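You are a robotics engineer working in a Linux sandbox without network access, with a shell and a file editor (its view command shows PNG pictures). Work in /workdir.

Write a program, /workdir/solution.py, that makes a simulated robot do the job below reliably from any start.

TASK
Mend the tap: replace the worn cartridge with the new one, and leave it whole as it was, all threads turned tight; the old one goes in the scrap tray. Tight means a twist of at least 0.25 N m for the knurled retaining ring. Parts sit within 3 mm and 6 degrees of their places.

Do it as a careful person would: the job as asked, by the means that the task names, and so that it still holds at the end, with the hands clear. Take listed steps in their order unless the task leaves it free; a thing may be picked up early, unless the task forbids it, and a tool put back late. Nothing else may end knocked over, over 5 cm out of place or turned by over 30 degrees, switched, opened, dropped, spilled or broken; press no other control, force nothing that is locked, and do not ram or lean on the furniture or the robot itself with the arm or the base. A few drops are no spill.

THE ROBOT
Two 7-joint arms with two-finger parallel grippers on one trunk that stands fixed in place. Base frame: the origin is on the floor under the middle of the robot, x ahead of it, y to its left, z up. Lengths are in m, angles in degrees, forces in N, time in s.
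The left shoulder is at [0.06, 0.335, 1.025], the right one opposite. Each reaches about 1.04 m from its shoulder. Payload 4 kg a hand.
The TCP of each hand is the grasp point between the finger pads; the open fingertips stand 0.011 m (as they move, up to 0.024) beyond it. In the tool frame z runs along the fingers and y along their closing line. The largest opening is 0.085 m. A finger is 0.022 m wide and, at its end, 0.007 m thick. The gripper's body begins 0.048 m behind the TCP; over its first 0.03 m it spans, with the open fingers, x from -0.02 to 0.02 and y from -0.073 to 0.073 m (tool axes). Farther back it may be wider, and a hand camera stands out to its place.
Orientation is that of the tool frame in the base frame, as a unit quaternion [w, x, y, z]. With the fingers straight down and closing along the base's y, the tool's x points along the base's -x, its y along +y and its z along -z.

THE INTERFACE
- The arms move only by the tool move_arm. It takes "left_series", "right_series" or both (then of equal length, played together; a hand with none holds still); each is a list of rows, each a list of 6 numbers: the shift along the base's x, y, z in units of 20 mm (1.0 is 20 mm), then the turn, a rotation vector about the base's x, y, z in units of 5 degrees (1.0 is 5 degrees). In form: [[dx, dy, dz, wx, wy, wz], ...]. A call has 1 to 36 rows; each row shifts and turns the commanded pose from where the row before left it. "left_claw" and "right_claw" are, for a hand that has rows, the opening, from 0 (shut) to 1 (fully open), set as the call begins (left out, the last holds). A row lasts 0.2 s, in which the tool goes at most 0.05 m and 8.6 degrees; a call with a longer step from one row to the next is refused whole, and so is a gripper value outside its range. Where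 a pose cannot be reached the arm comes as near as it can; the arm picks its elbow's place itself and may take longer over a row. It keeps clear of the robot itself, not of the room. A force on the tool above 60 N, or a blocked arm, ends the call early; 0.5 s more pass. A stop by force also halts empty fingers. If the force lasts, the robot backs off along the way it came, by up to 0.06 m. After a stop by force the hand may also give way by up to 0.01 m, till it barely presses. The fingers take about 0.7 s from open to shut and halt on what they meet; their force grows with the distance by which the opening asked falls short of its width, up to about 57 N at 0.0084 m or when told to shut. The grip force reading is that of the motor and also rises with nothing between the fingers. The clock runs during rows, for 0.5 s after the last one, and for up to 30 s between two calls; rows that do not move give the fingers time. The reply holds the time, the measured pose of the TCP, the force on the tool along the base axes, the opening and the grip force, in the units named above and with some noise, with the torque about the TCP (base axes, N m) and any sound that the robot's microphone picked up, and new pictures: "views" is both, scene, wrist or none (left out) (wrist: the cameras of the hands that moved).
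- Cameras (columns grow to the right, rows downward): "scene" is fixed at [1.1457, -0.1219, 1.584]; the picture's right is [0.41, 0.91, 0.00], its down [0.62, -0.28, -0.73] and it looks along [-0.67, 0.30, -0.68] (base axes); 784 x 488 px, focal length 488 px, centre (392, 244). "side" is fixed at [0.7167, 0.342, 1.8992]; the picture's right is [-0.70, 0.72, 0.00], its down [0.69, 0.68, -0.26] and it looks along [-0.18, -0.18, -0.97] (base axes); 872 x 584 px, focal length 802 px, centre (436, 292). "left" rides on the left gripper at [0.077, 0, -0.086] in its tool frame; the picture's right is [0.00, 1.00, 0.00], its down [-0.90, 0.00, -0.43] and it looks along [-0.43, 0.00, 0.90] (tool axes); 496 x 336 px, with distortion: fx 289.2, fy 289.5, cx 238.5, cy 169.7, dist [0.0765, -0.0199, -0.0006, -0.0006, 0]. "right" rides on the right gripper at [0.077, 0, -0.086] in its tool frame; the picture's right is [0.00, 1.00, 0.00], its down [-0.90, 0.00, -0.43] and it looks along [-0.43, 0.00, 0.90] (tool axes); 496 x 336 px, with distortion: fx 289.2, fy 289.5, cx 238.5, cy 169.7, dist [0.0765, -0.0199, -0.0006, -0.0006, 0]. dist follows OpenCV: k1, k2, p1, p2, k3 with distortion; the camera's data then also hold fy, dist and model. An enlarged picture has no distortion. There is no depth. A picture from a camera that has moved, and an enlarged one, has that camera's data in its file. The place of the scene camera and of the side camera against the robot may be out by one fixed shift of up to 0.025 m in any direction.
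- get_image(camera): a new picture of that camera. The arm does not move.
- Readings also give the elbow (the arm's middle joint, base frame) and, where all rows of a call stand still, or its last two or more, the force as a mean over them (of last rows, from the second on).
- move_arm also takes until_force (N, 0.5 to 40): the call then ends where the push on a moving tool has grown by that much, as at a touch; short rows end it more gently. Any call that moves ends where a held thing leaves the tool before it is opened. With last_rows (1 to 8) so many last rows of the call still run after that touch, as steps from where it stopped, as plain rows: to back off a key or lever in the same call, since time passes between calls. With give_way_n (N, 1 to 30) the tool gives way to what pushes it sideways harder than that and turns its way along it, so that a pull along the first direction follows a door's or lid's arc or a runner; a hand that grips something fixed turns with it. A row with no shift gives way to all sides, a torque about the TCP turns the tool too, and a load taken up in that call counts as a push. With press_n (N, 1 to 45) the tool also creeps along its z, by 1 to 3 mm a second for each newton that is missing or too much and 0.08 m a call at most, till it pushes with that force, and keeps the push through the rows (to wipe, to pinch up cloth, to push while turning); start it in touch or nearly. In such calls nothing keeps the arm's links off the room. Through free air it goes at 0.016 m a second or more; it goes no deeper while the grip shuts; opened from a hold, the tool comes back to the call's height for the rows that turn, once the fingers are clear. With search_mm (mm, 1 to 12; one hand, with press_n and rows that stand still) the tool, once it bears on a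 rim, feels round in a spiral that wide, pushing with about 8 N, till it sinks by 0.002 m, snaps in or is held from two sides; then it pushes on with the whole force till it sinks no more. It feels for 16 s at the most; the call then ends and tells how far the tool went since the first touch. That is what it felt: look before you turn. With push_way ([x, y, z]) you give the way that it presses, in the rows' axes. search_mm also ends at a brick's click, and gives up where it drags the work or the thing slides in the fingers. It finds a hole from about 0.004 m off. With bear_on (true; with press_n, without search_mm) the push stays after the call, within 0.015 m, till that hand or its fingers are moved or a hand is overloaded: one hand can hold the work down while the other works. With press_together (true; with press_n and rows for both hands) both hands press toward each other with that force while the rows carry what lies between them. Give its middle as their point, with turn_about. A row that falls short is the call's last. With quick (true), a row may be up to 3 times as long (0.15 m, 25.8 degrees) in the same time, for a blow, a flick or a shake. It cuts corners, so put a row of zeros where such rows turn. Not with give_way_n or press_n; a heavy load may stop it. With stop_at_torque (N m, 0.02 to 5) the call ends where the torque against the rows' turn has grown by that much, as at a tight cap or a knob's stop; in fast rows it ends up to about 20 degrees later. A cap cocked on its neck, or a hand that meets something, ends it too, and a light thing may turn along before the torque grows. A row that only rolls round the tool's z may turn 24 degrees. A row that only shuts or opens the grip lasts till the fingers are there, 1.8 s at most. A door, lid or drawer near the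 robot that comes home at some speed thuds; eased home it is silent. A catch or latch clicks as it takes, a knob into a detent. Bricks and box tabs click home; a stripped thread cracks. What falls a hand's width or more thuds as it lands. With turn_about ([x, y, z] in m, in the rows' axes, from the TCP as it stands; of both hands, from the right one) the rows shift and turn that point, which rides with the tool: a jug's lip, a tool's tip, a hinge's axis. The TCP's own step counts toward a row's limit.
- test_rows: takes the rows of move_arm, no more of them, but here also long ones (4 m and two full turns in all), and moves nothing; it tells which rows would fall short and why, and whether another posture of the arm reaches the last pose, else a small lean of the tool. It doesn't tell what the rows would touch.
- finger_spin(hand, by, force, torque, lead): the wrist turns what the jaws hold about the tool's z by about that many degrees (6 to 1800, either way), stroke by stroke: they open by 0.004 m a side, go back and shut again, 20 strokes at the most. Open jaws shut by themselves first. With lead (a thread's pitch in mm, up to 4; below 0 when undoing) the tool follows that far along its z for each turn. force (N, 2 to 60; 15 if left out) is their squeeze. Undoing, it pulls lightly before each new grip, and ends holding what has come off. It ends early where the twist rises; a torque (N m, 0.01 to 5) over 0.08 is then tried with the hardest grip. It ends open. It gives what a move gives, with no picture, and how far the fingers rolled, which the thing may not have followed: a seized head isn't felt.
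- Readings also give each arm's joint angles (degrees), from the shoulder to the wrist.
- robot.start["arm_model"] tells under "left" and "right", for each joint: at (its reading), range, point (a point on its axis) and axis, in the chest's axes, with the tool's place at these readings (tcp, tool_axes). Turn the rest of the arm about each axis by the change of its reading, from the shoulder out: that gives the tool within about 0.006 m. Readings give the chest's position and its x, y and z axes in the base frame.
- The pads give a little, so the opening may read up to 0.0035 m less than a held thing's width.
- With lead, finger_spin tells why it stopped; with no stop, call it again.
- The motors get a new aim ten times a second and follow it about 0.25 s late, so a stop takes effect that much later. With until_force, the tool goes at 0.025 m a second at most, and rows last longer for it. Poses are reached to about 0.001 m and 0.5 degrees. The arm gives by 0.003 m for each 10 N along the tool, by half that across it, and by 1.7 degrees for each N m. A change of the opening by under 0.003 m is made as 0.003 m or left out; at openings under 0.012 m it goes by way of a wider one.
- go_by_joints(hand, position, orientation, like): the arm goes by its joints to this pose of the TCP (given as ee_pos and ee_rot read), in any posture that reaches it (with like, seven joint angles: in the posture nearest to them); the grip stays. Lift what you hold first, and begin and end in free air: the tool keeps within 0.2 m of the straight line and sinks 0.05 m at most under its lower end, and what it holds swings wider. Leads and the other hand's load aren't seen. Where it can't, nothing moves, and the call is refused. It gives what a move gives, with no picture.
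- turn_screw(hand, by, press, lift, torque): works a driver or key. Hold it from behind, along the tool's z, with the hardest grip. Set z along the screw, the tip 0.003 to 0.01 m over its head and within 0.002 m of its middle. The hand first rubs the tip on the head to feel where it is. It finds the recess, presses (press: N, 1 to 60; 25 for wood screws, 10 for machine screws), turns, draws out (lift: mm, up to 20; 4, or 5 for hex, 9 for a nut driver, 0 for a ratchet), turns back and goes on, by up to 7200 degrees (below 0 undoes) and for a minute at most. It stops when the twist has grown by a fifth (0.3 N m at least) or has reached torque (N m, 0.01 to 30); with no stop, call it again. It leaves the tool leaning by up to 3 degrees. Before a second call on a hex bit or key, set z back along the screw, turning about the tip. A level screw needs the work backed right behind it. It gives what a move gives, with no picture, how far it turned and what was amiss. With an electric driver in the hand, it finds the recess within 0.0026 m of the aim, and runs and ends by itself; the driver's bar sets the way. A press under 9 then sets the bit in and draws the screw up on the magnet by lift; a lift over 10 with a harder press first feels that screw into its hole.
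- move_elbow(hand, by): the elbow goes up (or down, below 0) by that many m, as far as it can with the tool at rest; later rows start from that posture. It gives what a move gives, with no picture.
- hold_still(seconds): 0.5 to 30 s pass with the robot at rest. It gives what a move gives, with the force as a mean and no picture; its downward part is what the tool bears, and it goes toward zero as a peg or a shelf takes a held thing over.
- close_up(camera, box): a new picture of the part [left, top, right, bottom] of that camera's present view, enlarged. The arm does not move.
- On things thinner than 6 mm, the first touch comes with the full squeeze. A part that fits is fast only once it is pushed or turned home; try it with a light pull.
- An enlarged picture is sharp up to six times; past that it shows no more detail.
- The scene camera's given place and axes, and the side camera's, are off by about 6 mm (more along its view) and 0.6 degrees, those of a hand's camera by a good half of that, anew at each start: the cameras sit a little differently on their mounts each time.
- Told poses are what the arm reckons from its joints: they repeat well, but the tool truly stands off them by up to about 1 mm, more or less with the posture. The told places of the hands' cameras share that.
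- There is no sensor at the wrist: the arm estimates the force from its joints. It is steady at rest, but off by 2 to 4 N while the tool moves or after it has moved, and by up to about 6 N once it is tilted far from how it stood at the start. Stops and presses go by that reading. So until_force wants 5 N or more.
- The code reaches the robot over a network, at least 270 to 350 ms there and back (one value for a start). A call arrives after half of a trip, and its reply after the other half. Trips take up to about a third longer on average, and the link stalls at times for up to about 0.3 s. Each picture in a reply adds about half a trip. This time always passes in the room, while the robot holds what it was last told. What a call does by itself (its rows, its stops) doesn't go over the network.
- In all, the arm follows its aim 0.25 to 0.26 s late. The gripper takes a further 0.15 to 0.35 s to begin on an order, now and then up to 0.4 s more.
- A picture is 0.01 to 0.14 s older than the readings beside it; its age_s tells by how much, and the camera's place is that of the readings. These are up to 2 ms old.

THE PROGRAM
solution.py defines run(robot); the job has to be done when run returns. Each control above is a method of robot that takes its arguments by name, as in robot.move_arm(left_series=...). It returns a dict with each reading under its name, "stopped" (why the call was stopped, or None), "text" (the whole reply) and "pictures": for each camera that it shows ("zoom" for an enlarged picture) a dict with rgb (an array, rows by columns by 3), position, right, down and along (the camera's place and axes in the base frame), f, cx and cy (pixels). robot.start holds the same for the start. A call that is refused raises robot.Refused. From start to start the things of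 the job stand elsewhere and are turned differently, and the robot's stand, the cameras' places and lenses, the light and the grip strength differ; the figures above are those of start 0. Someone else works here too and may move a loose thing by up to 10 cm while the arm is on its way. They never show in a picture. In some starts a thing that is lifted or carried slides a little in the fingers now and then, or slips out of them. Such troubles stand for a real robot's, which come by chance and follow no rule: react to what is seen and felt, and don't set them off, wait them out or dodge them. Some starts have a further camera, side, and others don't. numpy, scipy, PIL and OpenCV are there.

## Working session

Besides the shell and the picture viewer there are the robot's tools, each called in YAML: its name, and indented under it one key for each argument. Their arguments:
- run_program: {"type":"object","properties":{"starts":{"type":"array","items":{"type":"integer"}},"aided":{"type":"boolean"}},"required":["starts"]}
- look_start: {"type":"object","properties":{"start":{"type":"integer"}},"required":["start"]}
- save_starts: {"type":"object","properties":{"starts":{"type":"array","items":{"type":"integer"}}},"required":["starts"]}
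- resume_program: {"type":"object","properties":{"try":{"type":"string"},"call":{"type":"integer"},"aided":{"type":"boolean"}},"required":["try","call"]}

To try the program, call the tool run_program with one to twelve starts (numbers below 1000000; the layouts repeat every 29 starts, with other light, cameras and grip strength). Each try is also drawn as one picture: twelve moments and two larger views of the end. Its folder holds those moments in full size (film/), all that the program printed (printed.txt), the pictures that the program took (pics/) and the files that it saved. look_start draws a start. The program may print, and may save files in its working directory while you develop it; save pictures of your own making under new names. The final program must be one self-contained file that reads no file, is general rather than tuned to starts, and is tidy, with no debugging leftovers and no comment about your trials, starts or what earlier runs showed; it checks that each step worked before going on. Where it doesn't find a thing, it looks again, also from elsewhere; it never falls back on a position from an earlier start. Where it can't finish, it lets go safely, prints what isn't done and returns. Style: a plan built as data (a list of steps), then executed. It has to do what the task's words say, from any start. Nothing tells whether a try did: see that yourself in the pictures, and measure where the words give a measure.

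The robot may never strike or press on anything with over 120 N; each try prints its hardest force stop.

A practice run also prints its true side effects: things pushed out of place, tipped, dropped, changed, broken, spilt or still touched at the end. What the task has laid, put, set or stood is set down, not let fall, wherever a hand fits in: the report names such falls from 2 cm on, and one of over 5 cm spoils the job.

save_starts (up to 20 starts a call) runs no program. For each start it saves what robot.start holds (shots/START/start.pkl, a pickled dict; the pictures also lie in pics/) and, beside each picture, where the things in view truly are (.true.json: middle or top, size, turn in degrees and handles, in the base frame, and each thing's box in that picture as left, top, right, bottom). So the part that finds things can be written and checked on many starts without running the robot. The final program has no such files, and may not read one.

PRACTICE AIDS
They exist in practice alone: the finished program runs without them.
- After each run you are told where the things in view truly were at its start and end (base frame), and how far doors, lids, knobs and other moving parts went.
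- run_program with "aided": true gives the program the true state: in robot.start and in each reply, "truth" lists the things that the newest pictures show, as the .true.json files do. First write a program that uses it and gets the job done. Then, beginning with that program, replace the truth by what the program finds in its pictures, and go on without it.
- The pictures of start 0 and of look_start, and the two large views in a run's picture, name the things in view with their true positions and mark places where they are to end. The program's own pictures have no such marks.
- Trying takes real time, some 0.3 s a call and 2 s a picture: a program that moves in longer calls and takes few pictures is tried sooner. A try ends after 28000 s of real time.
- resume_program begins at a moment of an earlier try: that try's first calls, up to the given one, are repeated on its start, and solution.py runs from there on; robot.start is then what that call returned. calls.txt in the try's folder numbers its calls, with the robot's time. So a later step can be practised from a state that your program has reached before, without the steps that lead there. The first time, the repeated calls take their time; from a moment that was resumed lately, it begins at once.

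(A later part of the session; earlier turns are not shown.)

run_program:
  starts: [4023,4024,4025,4026,4027,4028,4029,4030,4031,4032,4033,4040]

```text
start 4023: the program ran to its end; ended at 806 s after 358 calls; force stops 0; side effects: none; picture: runs/068_start4023/film.png
truly, at the start (base frame, m): new cartridge middle [0.435, -0.004, 0.885], turned -68.0 degrees; knurled retaining ring middle [0.545, 0.12, 0.962], turned -90.0 degrees; mixer handle middle [0.545, 0.141, 0.991], turned -90.0 degrees; mixer tap scrap top [0.542, -0.069, 0.854], turned -101.0 degrees; scrap tray middle [0.542, -0.069, 0.864], turned -101.0 degrees; mixer tap middle [0.53, 0.171, 0.912], turned -90.0 degrees
truly, at the end (base frame, m): new cartridge middle [0.545, 0.12, 0.963], turned -50.0 degrees; knurled retaining ring middle [0.545, 0.12, 0.962], turned -92.0 degrees; mixer handle middle [0.545, 0.141, 0.991], turned -91.0 degrees; worn cartridge middle [0.544, -0.067, 0.89], turned -106.0 degrees; mixer tap scrap top [0.542, -0.069, 0.854], turned -101.0 degrees; water hammer damper middle [0.49, 0.555, 0.896], turned -90.0 degrees; damper holder middle [0.49, 0.555, 0.858], turned -90.0 degrees; green handwheel middle [0.485, 0.628, 0.861], turned -90.0 degrees
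truly, parts that move: handles drawer slides from 0 (shut) to 359 (open) mm: 0 at the start, 0 to 0 on the way, 0 at the end; appliance tester switch turns from 0 (shut) to 24 (open) degrees: -0 at the start, -0 to -0 on the way, -0 at the end; vice jaw slides from 0 (shut) to 60 (open) mm: 30 at the start, 30 to 30 on the way, 30 at the end; vice handle turns from 0 (shut) to 3600 (open) degrees: 1800 at the start, 1800 to 1800 on the way, 1800 at the end; appliance test button slides from 0 (shut) to 4 (open) mm: -0 at the start, -0 to -0 on the way, -0 at the end; heat gun switch turns from 0 (shut) to 24 (open) degrees: -0 at the start, -0 to -0 on the way, -0 at the end; abrasives drawer slides from 0 (shut) to 359 (open) mm: 0 at the start, 0 to 0 on the way, 0 at the end
done: find the tap
done: measure the tap
done: find the new cartridge and the scrap tray
done: pull the handle off
done: unscrew the ring
done: put the worn cartridge in the scrap tray
done: put the new cartridge in
done: set the ring on
done: screw the ring down
the ring holds a twist of 0.64 N m
done: tighten the ring
set the handle on: the handle is no longer where it was seen
set the handle on: the handle does not go down into its place
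done: set the handle on
done: press the handle home
done: take the hands clear

start 4024: the program ran to its end; ended at 629 s after 279 calls; force stops 0; side effects: none; picture: runs/068_start4024/film.png
truly, at the start (base frame, m): new cartridge middle [0.548, -0.077, 0.885], turned 30.0 degrees; knurled retaining ring middle [0.612, 0.053, 0.962], turned -135.0 degrees; mixer handle middle [0.626, 0.068, 0.991], turned -135.0 degrees; mixer tap scrap top [0.417, -0.14, 0.854], turned -144.0 degrees; scrap tray middle [0.417, -0.14, 0.864], turned -144.0 degrees; mixer tap middle [0.637, 0.1, 0.912], turned -135.0 degrees; vice jaw middle [0.53, -0.347, 0.931], slid to 0.03 (shut 0.0, open 0.06); vice handle middle [0.471, -0.406, 0.925], turned to 1800.0 degrees (shut 0.0, open 3600.0); flat pencil middle [0.673, -0.078, 0.853], turned -127.0 degrees
truly, at the end (base frame, m): new cartridge middle [0.612, 0.053, 0.963], turned 44.0 degrees; knurled retaining ring middle [0.612, 0.053, 0.962], turned -66.0 degrees; mixer handle middle [0.626, 0.068, 0.991], turned -133.0 degrees; worn cartridge middle [0.418, -0.138, 0.89], turned -160.0 degrees; mixer tap scrap top [0.417, -0.14, 0.854], turned -144.0 degrees; vice handle middle [0.471, -0.406, 0.925], turned to 1800.0 degrees (shut 0.0, open 3600.0); vice jaw middle [0.53, -0.347, 0.931], slid to 0.03 (shut 0.0, open 0.06)
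truly, parts that move: vice jaw slides from 0 (shut) to 60 (open) mm: 30 at the start, 30 to 30 on the way, 30 at the end; vice handle turns from 0 (shut) to 3600 (open) degrees: 1800 at the start, 1800 to 1800 on the way, 1800 at the end; handles drawer slides from 0 (shut) to 359 (open) mm: 0 at the start, 0 to 0 on the way, 0 at the end; appliance test button slides from 0 (shut) to 4 (open) mm: -0 at the start, -0 to -0 on the way, -0 at the end; abrasives drawer slides from 0 (shut) to 359 (open) mm: 0 at the start, 0 to 0 on the way, 0 at the end
done: find the tap
done: measure the tap
done: find the new cartridge and the scrap tray
done: pull the handle off
done: unscrew the ring
done: put the worn cartridge in the scrap tray
done: put the new cartridge in
done: set the ring on
done: screw the ring down
the ring holds a twist of 0.61 N m
done: tighten the ring
done: set the handle on
done: press the handle home
done: take the hands clear

start 4025: the program ran to its end; ended at 605 s after 273 calls; force stops 0; side effects: none; picture: runs/068_start4025/film.png
truly, at the start (base frame, m): new cartridge middle [0.427, 0.075, 0.885], turned 92.0 degrees; knurled retaining ring middle [0.545, 0.22, 0.962], turned -90.0 degrees; mixer handle middle [0.545, 0.241, 0.991], turned -90.0 degrees; mixer tap scrap top [0.581, -0.017, 0.854], turned -121.0 degrees; scrap tray middle [0.581, -0.017, 0.864], turned -121.0 degrees; mixer tap middle [0.53, 0.271, 0.912], turned -90.0 degrees
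truly, at the end (base frame, m): new cartridge middle [0.545, 0.22, 0.963], turned 115.0 degrees; knurled retaining ring middle [0.545, 0.22, 0.962], turned -74.0 degrees; mixer handle middle [0.545, 0.241, 0.991], turned -90.0 degrees; worn cartridge middle [0.584, -0.016, 0.89], turned -111.0 degrees; mixer tap scrap top [0.581, -0.017, 0.854], turned -121.0 degrees; water hammer damper middle [0.49, 0.655, 0.896], turned -90.0 degrees
truly, parts that move: handles drawer slides from 0 (shut) to 359 (open) mm: 0 at the start, 0 to 0 on the way, 0 at the end; appliance tester switch turns from 0 (shut) to 24 (open) degrees: -0 at the start, -0 to -0 on the way, -0 at the end; vice jaw slides from 0 (shut) to 60 (open) mm: 30 at the start, 30 to 30 on the way, 30 at the end; appliance test button slides from 0 (shut) to 4 (open) mm: -0 at the start, -0 to -0 on the way, -0 at the end; vice handle turns from 0 (shut) to 3600 (open) degrees: 1800 at the start, 1800 to 1800 on the way, 1800 at the end; heat gun switch turns from 0 (shut) to 24 (open) degrees: -0 at the start, -0 to -0 on the way, -0 at the end; abrasives drawer slides from 0 (shut) to 359 (open) mm: 0 at the start, 0 to 0 on the way, 0 at the end
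done: find the tap
done: measure the tap
done: find the new cartridge and the scrap tray
done: pull the handle off
done: unscrew the ring
done: put the worn cartridge in the scrap tray
done: put the new cartridge in
done: set the ring on
done: screw the ring down
the ring holds a twist of 0.56 N m
done: tighten the ring
done: set the handle on
done: press the handle home
done: take the hands clear

start 4026: the program ran to its end; ended at 642 s after 305 calls; force stops 0; side effects: none; picture: runs/068_start4026/film.png
truly, at the start (base frame, m): new cartridge middle [0.414, 0.189, 0.885], turned 9.0 degrees; knurled retaining ring middle [0.445, 0.32, 0.962], turned -90.0 degrees; mixer handle middle [0.445, 0.341, 0.991], turned -90.0 degrees; mixer tap scrap top [0.472, 0.066, 0.854], turned -76.0 degrees; mixer tap middle [0.43, 0.371, 0.912], turned -90.0 degrees; scrap tray middle [0.472, 0.066, 0.864], turned -76.0 degrees; spotlight with spliced lead middle [0.601, 0.469, 0.88], turned -86.0 degrees; vice jaw middle [0.67, -0.021, 0.931], slid to 0.03 (shut 0.0, open 0.06); flat pencil middle [0.581, 0.271, 0.853], turned -82.0 degrees; vice handle middle [0.67, -0.104, 0.925], turned to 1800.0 degrees (shut 0.0, open 3600.0); water hammer damper middle [0.39, 0.755, 0.896], turned -90.0 degrees
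truly, at the end (base frame, m): new cartridge middle [0.446, 0.319, 0.963], turned 31.0 degrees; knurled retaining ring middle [0.445, 0.32, 0.962], turned -89.0 degrees; mixer handle middle [0.445, 0.341, 0.991], turned -90.0 degrees; worn cartridge middle [0.474, 0.068, 0.89], turned -121.0 degrees; mixer tap scrap top [0.472, 0.066, 0.854], turned -76.0 degrees; mixer tap middle [0.43, 0.371, 0.912], turned -90.0 degrees; water hammer damper middle [0.39, 0.755, 0.896], turned -90.0 degrees
truly, parts that move: vice jaw slides from 0 (shut) to 60 (open) mm: 30 at the start, 30 to 30 on the way, 30 at the end; vice handle turns from 0 (shut) to 3600 (open) degrees: 1800 at the start, 1800 to 1800 on the way, 1800 at the end; handles drawer slides from 0 (shut) to 359 (open) mm: 0 at the start, 0 to 0 on the way, 0 at the end; appliance tester switch turns from 0 (shut) to 24 (open) degrees: -0 at the start, -0 to -0 on the way, -0 at the end; abrasives drawer slides from 0 (shut) to 359 (open) mm: 0 at the start, 0 to 0 on the way, 0 at the end
done: find the tap
done: measure the tap
done: find the new cartridge and the scrap tray
done: pull the handle off
done: unscrew the ring
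done: put the worn cartridge in the scrap tray
done: put the new cartridge in
done: set the ring on
done: screw the ring down
the ring holds a twist of 0.47 N m
done: tighten the ring
done: set the handle on
done: press the handle home
done: take the hands clear

start 4027: the program ran to its end; ended at 648 s after 284 calls; force stops 0; side effects: none; picture: runs/068_start4027/film.png
truly, at the start (base frame, m): new cartridge middle [0.481, -0.116, 0.885], turned 98.0 degrees; knurled retaining ring middle [0.545, 0.02, 0.962], turned -90.0 degrees; mixer handle middle [0.545, 0.041, 0.991], turned -90.0 degrees; mixer tap scrap top [0.592, -0.149, 0.854], turned 90.0 degrees; mixer tap middle [0.53, 0.071, 0.912], turned -90.0 degrees; scrap tray middle [0.592, -0.149, 0.864], turned 90.0 degrees
truly, at the end (base frame, m): new cartridge middle [0.545, 0.02, 0.963], turned 114.0 degrees; knurled retaining ring middle [0.545, 0.02, 0.962], turned -92.0 degrees; mixer handle middle [0.545, 0.041, 0.991], turned -90.0 degrees; worn cartridge middle [0.594, -0.147, 0.89], turned -98.0 degrees; mixer tap scrap top [0.592, -0.149, 0.854], turned 90.0 degrees; water hammer damper middle [0.49, 0.455, 0.896], turned -90.0 degrees; green handwheel middle [0.485, 0.528, 0.861], turned -90.0 degrees; damper holder middle [0.49, 0.455, 0.858], turned -90.0 degrees; yellow handwheel middle [0.485, 0.66, 0.861], turned -90.0 degrees
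truly, parts that move: handles drawer slides from 0 (shut) to 359 (open) mm: 0 at the start, 0 to 0 on the way, 0 at the end; vice jaw slides from 0 (shut) to 60 (open) mm: 30 at the start, 30 to 30 on the way, 30 at the end; appliance tester switch turns from 0 (shut) to 24 (open) degrees: -0 at the start, -0 to -0 on the way, -0 at the end; vice handle turns from 0 (shut) to 3600 (open) degrees: 1800 at the start, 1800 to 1800 on the way, 1800 at the end; appliance test button slides from 0 (shut) to 4 (open) mm: -0 at the start, -0 to -0 on the way, -0 at the end; heat gun switch turns from 0 (shut) to 24 (open) degrees: -0 at the start, -0 to -0 on the way, -0 at the end; abrasives drawer slides from 0 (shut) to 359 (open) mm: 0 at the start, 0 to 0 on the way, 0 at the end
done: find the tap
done: measure the tap
done: find the new cartridge and the scrap tray
done: pull the handle off
done: unscrew the ring
done: put the worn cartridge in the scrap tray
done: put the new cartridge in
done: set the ring on
done: screw the ring down
the ring holds a twist of 0.54 N m
done: tighten the ring
done: set the handle on
done: press the handle home
done: take the hands clear

start 4028: the program ran to its end; ended at 878 s after 395 calls; force stops 0; side effects: none; picture: runs/068_start4028/film.png
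truly, at the start (base frame, m): new cartridge middle [0.707, 0.126, 0.885], turned 147.0 degrees; knurled retaining ring middle [0.654, 0.258, 0.962], turned -45.0 degrees; mixer handle middle [0.639, 0.273, 0.991], turned -45.0 degrees; mixer tap scrap top [0.849, 0.07, 0.854], turned -26.0 degrees; water hammer damper middle [0.307, 0.527, 0.896], turned -45.0 degrees; damper holder middle [0.307, 0.527, 0.858], turned -45.0 degrees
truly, at the end (base frame, m): new cartridge middle [0.654, 0.258, 0.963], turned 154.0 degrees; knurled retaining ring middle [0.654, 0.258, 0.962], turned -60.0 degrees; mixer handle middle [0.639, 0.273, 0.991], turned -45.0 degrees; worn cartridge middle [0.852, 0.072, 0.89], turned -57.0 degrees; mixer tap scrap top [0.849, 0.07, 0.854], turned -26.0 degrees; water hammer damper middle [0.307, 0.527, 0.896], turned -45.0 degrees; damper holder middle [0.307, 0.527, 0.858], turned -45.0 degrees; green handwheel middle [0.252, 0.575, 0.861], turned -45.0 degrees; appliance valve middle [0.308, 0.65, 0.881], turned -20.0 degrees; stop end middle [0.357, 0.612, 0.866], turned -45.0 degrees; yellow handwheel middle [0.159, 0.668, 0.861], turned -45.0 degrees; appliance valve middle [0.221, 0.736, 0.881], turned -35.0 degrees
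truly, parts that move: handles drawer slides from 0 (shut) to 359 (open) mm: 0 at the start, 0 to 0 on the way, 0 at the end; appliance tester switch turns from 0 (shut) to 24 (open) degrees: -0 at the start, -0 to -0 on the way, -0 at the end; vice jaw slides from 0 (shut) to 60 (open) mm: 30 at the start, 30 to 30 on the way, 30 at the end; vice handle turns from 0 (shut) to 3600 (open) degrees: 1800 at the start, 1800 to 1800 on the way, 1800 at the end; appliance test button slides from 0 (shut) to 4 (open) mm: -0 at the start, -0 to -0 on the way, -0 at the end; heat gun switch turns from 0 (shut) to 24 (open) degrees: -0 at the start, -0 to -0 on the way, -0 at the end; knobs drawer slides from 0 (shut) to 133 (open) mm: 0 at the start, 0 to 0 on the way, 0 at the end; plinth clips drawer slides from 0 (shut) to 133 (open) mm: 0 at the start, 0 to 0 on the way, 0 at the end
done: find the tap
done: measure the tap
done: find the new cartridge and the scrap tray
done: pull the handle off
done: unscrew the ring
done: put the worn cartridge in the scrap tray
done: put the new cartridge in
done: set the ring on
done: screw the ring down
the ring holds a twist of 0.46 N m
done: tighten the ring
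set the handle on: the handle is no longer where it was seen
set the handle on: the fingers met something on their way to the handle
done: set the handle on
done: press the handle home
done: take the hands clear

start 4029: the program ran to its end; ended at 662 s after 300 calls; force stops 0; side effects: none; picture: runs/068_start4029/film.png
truly, at the start (base frame, m): new cartridge middle [0.388, -0.037, 0.885], turned -97.0 degrees; knurled retaining ring middle [0.612, 0.053, 0.962], turned -135.0 degrees; mixer handle middle [0.626, 0.068, 0.991], turned -135.0 degrees; mixer tap scrap top [0.466, -0.123, 0.854], turned -141.0 degrees; scrap tray middle [0.466, -0.123, 0.864], turned -141.0 degrees; vice jaw middle [0.53, -0.347, 0.931], slid to 0.03 (shut 0.0, open 0.06); vice handle middle [0.471, -0.406, 0.925], turned to 1800.0 degrees (shut 0.0, open 3600.0); mixer tap middle [0.637, 0.1, 0.912], turned -135.0 degrees
truly, at the end (base frame, m): new cartridge middle [0.613, 0.053, 0.963], turned -75.0 degrees; knurled retaining ring middle [0.612, 0.053, 0.962], turned -142.0 degrees; mixer handle middle [0.626, 0.068, 0.991], turned -133.0 degrees; worn cartridge middle [0.468, -0.12, 0.89], turned -155.0 degrees; mixer tap scrap top [0.466, -0.123, 0.854], turned -141.0 degrees; vice handle middle [0.471, -0.406, 0.925], turned to 1800.0 degrees (shut 0.0, open 3600.0); vice jaw middle [0.53, -0.347, 0.931], slid to 0.03 (shut 0.0, open 0.06)
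truly, parts that move: vice jaw slides from 0 (shut) to 60 (open) mm: 30 at the start, 30 to 30 on the way, 30 at the end; vice handle turns from 0 (shut) to 3600 (open) degrees: 1800 at the start, 1800 to 1800 on the way, 1800 at the end; appliance tester switch turns from 0 (shut) to 24 (open) degrees: -0 at the start, -0 to -0 on the way, -0 at the end; appliance test button slides from 0 (shut) to 4 (open) mm: -0 at the start, -0 to -0 on the way, -0 at the end
done: find the tap
done: measure the tap
done: find the new cartridge and the scrap tray
done: pull the handle off
done: unscrew the ring
done: put the worn cartridge in the scrap tray
done: put the new cartridge in
done: set the ring on
done: screw the ring down
the ring holds a twist of 0.46 N m
done: tighten the ring
done: set the handle on
done: press the handle home
done: take the hands clear

start 4030: the program ran to its end; ended at 707 s after 325 calls; force stops 0; side effects: none; picture: runs/068_start4030/film.png
truly, at the start (base frame, m): new cartridge middle [0.58, -0.507, 0.885], turned 171.0 degrees; knurled retaining ring middle [0.645, -0.38, 0.962], turned -90.0 degrees; mixer handle middle [0.645, -0.359, 0.991], turned -90.0 degrees; mixer tap scrap top [0.637, -0.624, 0.854], turned -87.0 degrees; water hammer damper middle [0.59, 0.055, 0.896], turned -90.0 degrees; damper holder middle [0.59, 0.055, 0.858], turned -90.0 degrees; mixer tap middle [0.63, -0.329, 0.912], turned -90.0 degrees; green handwheel middle [0.585, 0.128, 0.861], turned -90.0 degrees; scrap tray middle [0.637, -0.624, 0.864], turned -87.0 degrees
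truly, at the end (base frame, m): new cartridge middle [0.644, -0.38, 0.963], turned -174.0 degrees; knurled retaining ring middle [0.645, -0.38, 0.962], turned -63.0 degrees; mixer handle middle [0.645, -0.359, 0.991], turned -90.0 degrees; worn cartridge middle [0.639, -0.623, 0.89], turned -112.0 degrees; mixer tap scrap top [0.637, -0.624, 0.854], turned -87.0 degrees
truly, parts that move: handles drawer slides from 0 (shut) to 359 (open) mm: 0 at the start, 0 to 0 on the way, 0 at the end; vice jaw slides from 0 (shut) to 60 (open) mm: 30 at the start, 30 to 30 on the way, 30 at the end; appliance tester switch turns from 0 (shut) to 24 (open) degrees: -0 at the start, -0 to -0 on the way, -0 at the end; vice handle turns from 0 (shut) to 3600 (open) degrees: 1800 at the start, 1800 to 1800 on the way, 1800 at the end; heat gun switch turns from 0 (shut) to 24 (open) degrees: -0 at the start, -0 to -0 on the way, -0 at the end; abrasives drawer slides from 0 (shut) to 359 (open) mm: 0 at the start, 0 to 0 on the way, 0 at the end; appliance test button slides from 0 (shut) to 4 (open) mm: -0 at the start, -0 to -0 on the way, -0 at the end
done: find the tap
done: measure the tap
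done: find the new cartridge and the scrap tray
done: pull the handle off
done: unscrew the ring
done: put the worn cartridge in the scrap tray
done: put the new cartridge in
set the ring on: the fingers met something on their way to the ring
done: set the ring on
done: screw the ring down
the ring holds a twist of 0.60 N m
done: tighten the ring
done: set the handle on
done: press the handle home
done: take the hands clear

start 4031: the program ran to its end; ended at 621 s after 281 calls; force stops 0; side effects: none; picture: runs/068_start4031/film.png
truly, at the start (base frame, m): new cartridge middle [0.637, 0.144, 0.885], turned -108.0 degrees; knurled retaining ring middle [0.583, 0.329, 0.962], turned -45.0 degrees; mixer handle middle [0.568, 0.344, 0.991], turned -45.0 degrees; mixer tap scrap top [0.829, 0.177, 0.854], turned -53.0 degrees; mixer tap middle [0.536, 0.355, 0.912], turned -45.0 degrees; water hammer damper middle [0.237, 0.598, 0.896], turned -45.0 degrees; spotlight with spliced lead middle [0.588, 0.545, 0.88], turned -41.0 degrees; damper holder middle [0.237, 0.598, 0.858], turned -45.0 degrees; stop end middle [0.286, 0.682, 0.866], turned -45.0 degrees
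truly, at the end (base frame, m): new cartridge middle [0.583, 0.329, 0.963], turned -95.0 degrees; knurled retaining ring middle [0.583, 0.329, 0.962], turned -39.0 degrees; mixer handle middle [0.568, 0.344, 0.991], turned -44.0 degrees; worn cartridge middle [0.833, 0.179, 0.89], turned -56.0 degrees; mixer tap scrap top [0.829, 0.177, 0.854], turned -53.0 degrees; water hammer damper middle [0.237, 0.598, 0.896], turned -45.0 degrees; damper holder middle [0.237, 0.598, 0.858], turned -45.0 degrees; stop end middle [0.286, 0.682, 0.866], turned -45.0 degrees; green handwheel middle [0.181, 0.646, 0.861], turned -45.0 degrees; appliance valve middle [0.237, 0.721, 0.881], turned -20.0 degrees; spotlight with spliced lead middle [0.588, 0.545, 0.88], turned -41.0 degrees
truly, parts that move: handles drawer slides from 0 (shut) to 359 (open) mm: 0 at the start, 0 to 0 on the way, 0 at the end; appliance tester switch turns from 0 (shut) to 24 (open) degrees: -0 at the start, -0 to -0 on the way, -0 at the end; vice jaw slides from 0 (shut) to 60 (open) mm: 30 at the start, 30 to 30 on the way, 30 at the end; appliance test button slides from 0 (shut) to 4 (open) mm: -0 at the start, -0 to -0 on the way, -0 at the end; vice handle turns from 0 (shut) to 3600 (open) degrees: 1800 at the start, 1800 to 1800 on the way, 1800 at the end; wedges drawer slides from 0 (shut) to 133 (open) mm: 0 at the start, 0 to 0 on the way, 0 at the end; fuses drawer slides from 0 (shut) to 133 (open) mm: 0 at the start, 0 to 0 on the way, 0 at the end; heat gun switch turns from 0 (shut) to 24 (open) degrees: -0 at the start, -0 to -0 on the way, -0 at the end
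done: find the tap
done: measure the tap
done: find the new cartridge and the scrap tray
done: pull the handle off
done: unscrew the ring
done: put the worn cartridge in the scrap tray
done: put the new cartridge in
done: set the ring on
done: screw the ring down
the ring holds a twist of 0.54 N m
done: tighten the ring
done: set the handle on
done: press the handle home
done: take the hands clear

start 4032: the program ran to its end; ended at 810 s after 364 calls; force stops 0; side effects: none; picture: runs/068_start4032/film.png
truly, at the start (base frame, m): new cartridge middle [0.634, 0.036, 0.885], turned 162.0 degrees; knurled retaining ring middle [0.545, 0.22, 0.962], turned -90.0 degrees; mixer handle middle [0.545, 0.241, 0.991], turned -90.0 degrees; mixer tap scrap top [0.49, -0.005, 0.854], turned 117.0 degrees; scrap tray middle [0.49, -0.005, 0.864], turned 117.0 degrees; mixer tap middle [0.53, 0.271, 0.912], turned -90.0 degrees; water hammer damper middle [0.49, 0.655, 0.896], turned -90.0 degrees; spotlight with spliced lead middle [0.701, 0.369, 0.88], turned -86.0 degrees; damper holder middle [0.49, 0.655, 0.858], turned -90.0 degrees
truly, at the end (base frame, m): new cartridge middle [0.545, 0.219, 0.963], turned 177.0 degrees; knurled retaining ring middle [0.546, 0.22, 0.962], turned -21.0 degrees; mixer handle middle [0.545, 0.241, 0.991], turned -90.0 degrees; worn cartridge middle [0.492, -0.004, 0.89], turned -117.0 degrees; mixer tap scrap top [0.49, -0.005, 0.854], turned 117.0 degrees; water hammer damper middle [0.49, 0.655, 0.896], turned -90.0 degrees
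truly, parts that move: handles drawer slides from 0 (shut) to 359 (open) mm: 0 at the start, 0 to 0 on the way, 0 at the end; appliance tester switch turns from 0 (shut) to 24 (open) degrees: -0 at the start, -0 to -0 on the way, -0 at the end; vice jaw slides from 0 (shut) to 60 (open) mm: 30 at the start, 30 to 30 on the way, 30 at the end; appliance test button slides from 0 (shut) to 4 (open) mm: -0 at the start, -0 to -0 on the way, -0 at the end; vice handle turns from 0 (shut) to 3600 (open) degrees: 1800 at the start, 1800 to 1800 on the way, 1800 at the end; heat gun switch turns from 0 (shut) to 24 (open) degrees: -0 at the start, -0 to -0 on the way, -0 at the end; abrasives drawer slides from 0 (shut) to 359 (open) mm: 0 at the start, 0 to 0 on the way, 0 at the end
done: find the tap
done: measure the tap
done: find the new cartridge and the scrap tray
done: pull the handle off
unscrew the ring: it slipped out of the fingers
done: unscrew the ring
done: put the worn cartridge in the scrap tray
done: put the new cartridge in
done: set the ring on
done: screw the ring down
the ring holds a twist of 0.65 N m
done: tighten the ring
done: set the handle on
done: press the handle home
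done: take the hands clear

start 4033: the program ran to its end; ended at 766 s after 341 calls; force stops 0; side effects: none; picture: runs/068_start4033/film.png
truly, at the start (base frame, m): new cartridge middle [0.347, -0.186, 0.885], turned -13.0 degrees; knurled retaining ring middle [0.541, -0.088, 0.962], turned -135.0 degrees; mixer handle middle [0.556, -0.073, 0.991], turned -135.0 degrees; mixer tap scrap top [0.39, -0.299, 0.854], turned -134.0 degrees; scrap tray middle [0.39, -0.299, 0.864], turned -134.0 degrees; mixer tap middle [0.567, -0.041, 0.912], turned -135.0 degrees; vice jaw middle [0.459, -0.489, 0.931], slid to 0.03 (shut 0.0, open 0.06); vice handle middle [0.4, -0.547, 0.925], turned to 1800.0 degrees (shut 0.0, open 3600.0); flat pencil middle [0.603, -0.219, 0.853], turned -127.0 degrees; 13 amp plug fuse middle [0.665, -0.297, 0.853], turned -115.0 degrees
truly, at the end (base frame, m): new cartridge middle [0.541, -0.088, 0.963], turned -13.0 degrees; knurled retaining ring middle [0.541, -0.088, 0.962], turned -128.0 degrees; mixer handle middle [0.556, -0.073, 0.991], turned -135.0 degrees; worn cartridge middle [0.391, -0.296, 0.89], turned -155.0 degrees; mixer tap scrap top [0.39, -0.299, 0.854], turned -134.0 degrees; vice handle middle [0.4, -0.547, 0.925], turned to 1800.0 degrees (shut 0.0, open 3600.0); vice jaw middle [0.459, -0.489, 0.931], slid to 0.03 (shut 0.0, open 0.06); scrap tray middle [0.39, -0.299, 0.864], turned -134.0 degrees
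truly, parts that move: vice jaw slides from 0 (shut) to 60 (open) mm: 30 at the start, 30 to 30 on the way, 30 at the end; vice handle turns from 0 (shut) to 3600 (open) degrees: 1800 at the start, 1800 to 1800 on the way, 1800 at the end; handles drawer slides from 0 (shut) to 359 (open) mm: 0 at the start, 0 to 0 on the way, 0 at the end; wedges drawer slides from 0 (shut) to 133 (open) mm: 0 at the start, 0 to 0 on the way, 0 at the end; spares drawer slides from 0 (shut) to 133 (open) mm: 0 at the start, 0 to 0 on the way, 0 at the end; fuses drawer slides from 0 (shut) to 133 (open) mm: 0 at the start, 0 to 0 on the way, 0 at the end; appliance test button slides from 0 (shut) to 4 (open) mm: -0 at the start, -0 to -0 on the way, -0 at the end; appliance tester switch turns from 0 (shut) to 24 (open) degrees: -0 at the start, -0 to -0 on the way, -0 at the end
done: find the tap
done: measure the tap
done: find the new cartridge and the scrap tray
done: pull the handle off
done: unscrew the ring
done: put the worn cartridge in the scrap tray
done: put the new cartridge in
done: set the ring on
done: screw the ring down
the ring holds a twist of 0.60 N m
done: tighten the ring
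set the handle on: the handle is no longer where it was seen
done: set the handle on
done: press the handle home
done: take the hands clear

start 4040: the program ran to its end; ended at 793 s after 348 calls; force stops 0; side effects: none; picture: runs/068_start4040/film.png
truly, at the start (base frame, m): new cartridge middle [0.636, -0.357, 0.885], turned -103.0 degrees; knurled retaining ring middle [0.645, -0.23, 0.962], turned -90.0 degrees; mixer handle middle [0.645, -0.209, 0.991], turned -90.0 degrees; mixer tap scrap top [0.643, -0.497, 0.854], turned -83.0 degrees; mixer tap middle [0.63, -0.179, 0.912], turned -90.0 degrees; water hammer damper middle [0.59, 0.205, 0.896], turned -90.0 degrees; damper holder middle [0.59, 0.205, 0.858], turned -90.0 degrees; scrap tray middle [0.643, -0.497, 0.864], turned -83.0 degrees; spotlight with spliced lead middle [0.801, -0.081, 0.88], turned -86.0 degrees
truly, at the end (base frame, m): new cartridge middle [0.646, -0.23, 0.963], turned -91.0 degrees; knurled retaining ring middle [0.646, -0.23, 0.962], turned 117.0 degrees; mixer handle middle [0.646, -0.209, 0.991], turned -90.0 degrees; worn cartridge middle [0.645, -0.493, 0.89], turned -111.0 degrees; mixer tap scrap top [0.643, -0.497, 0.854], turned -83.0 degrees
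truly, parts that move: handles drawer slides from 0 (shut) to 359 (open) mm: 0 at the start, 0 to 0 on the way, 0 at the end; vice jaw slides from 0 (shut) to 60 (open) mm: 30 at the start, 30 to 30 on the way, 30 at the end; appliance tester switch turns from 0 (shut) to 24 (open) degrees: -0 at the start, -0 to -0 on the way, -0 at the end; appliance test button slides from 0 (shut) to 4 (open) mm: -0 at the start, -0 to -0 on the way, -0 at the end; vice handle turns from 0 (shut) to 3600 (open) degrees: 1800 at the start, 1800 to 1800 on the way, 1800 at the end; heat gun switch turns from 0 (shut) to 24 (open) degrees: -0 at the start, -0 to -0 on the way, -0 at the end; abrasives drawer slides from 0 (shut) to 359 (open) mm: 0 at the start, 0 to 0 on the way, 0 at the end
done: find the tap
done: measure the tap
done: find the new cartridge and the scrap tray
done: pull the handle off
unscrew the ring: it slipped out of the fingers
done: unscrew the ring
done: put the worn cartridge in the scrap tray
done: put the new cartridge in
done: set the ring on
done: screw the ring down
the ring holds a twist of 0.52 N m
done: tighten the ring
done: set the handle on
done: press the handle home
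done: take the hands clear
```

View /workdir/runs/068_start4023/film.png

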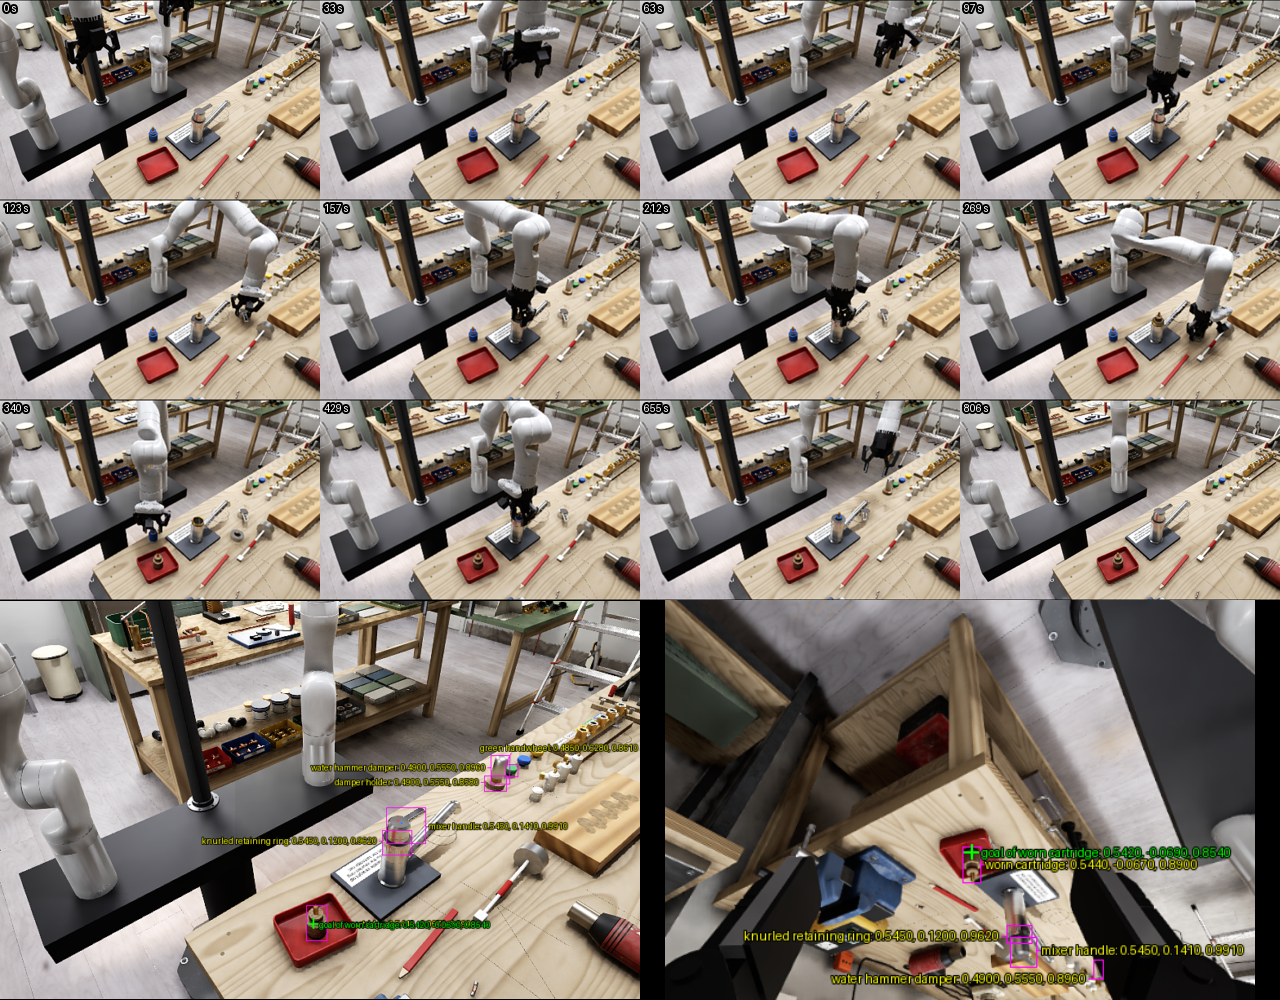

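```bash
cd /workdir; cmp solution.py runs/068_start4040/solution.py && echo "identical to the tested file"; head -8 solution.py; grep -n "print(" solution.py; grep -niE "trial|start [0-9]|debug|todo|earlier run" solution.py
```

```text
identical to the tested file
"""Mend the tap: strip it, scrap the worn cartridge, fit the new one and build it up again.

The arm nearer to the tap does the work, guided by its hand camera. Things are placed by fitting
their known outlines to the edges in its pictures, and every fit or set-down is ended by touch.
Lengths are in m, angles in degrees, and poses are 4 x 4 matrices in the base frame.
"""
import functools
import itertools
1776:    print(f"the ring holds a twist of {np.mean(twists):.2f} N m")
1834:                print(f"done: {name}")
1837:                print(f"{name}: {trouble}")
1844:            print("not done: " + "; ".join(step[0] for step in PLAN[index:]))
```

```bash
cd /workdir && cmp solution.py dev/old/final_068.py && echo identical && python3 -m py_compile solution.py && wc -l solution.py && grep -nE "open\(|truth|pickle|imwrite|np\.load|np\.save|\.save\(" solution.py; grep -n "^import\|^from" solution.py; grep -n "def run" -A40 solution.py | tail -60
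```

```text
identical
1845 solution.py
7:import functools
8:import itertools
9:import re
10:from dataclasses import dataclass, replace
12:import cv2
13:import numpy as np
14:from scipy.optimize import least_squares
15:from scipy.spatial.transform import Rotation
1828:def run(robot):
1829-    job = Job(robot)
1830-    for index, (name, action, *details) in enumerate(PLAN):
1831-        for _ in range(TRIES):
1832-            trouble = attempt(job, action, *details)
1833-            if trouble is None:
1834-                print(f"done: {name}")
1835-                break
1836-            for put_down in [Job.put_on_bench] * 3 + [Job.put_down_here]:
1837-                print(f"{name}: {trouble}")
1838-                trouble = attempt(job, Job.recover, trouble, put_down)
1839-                if trouble is None:
1840-                    break
1841-        else:
1842-            if job.ground is not None:
1843-                attempt(job, stand_clear)
1844-            print("not done: " + "; ".join(step[0] for step in PLAN[index:]))
1845-            return
```

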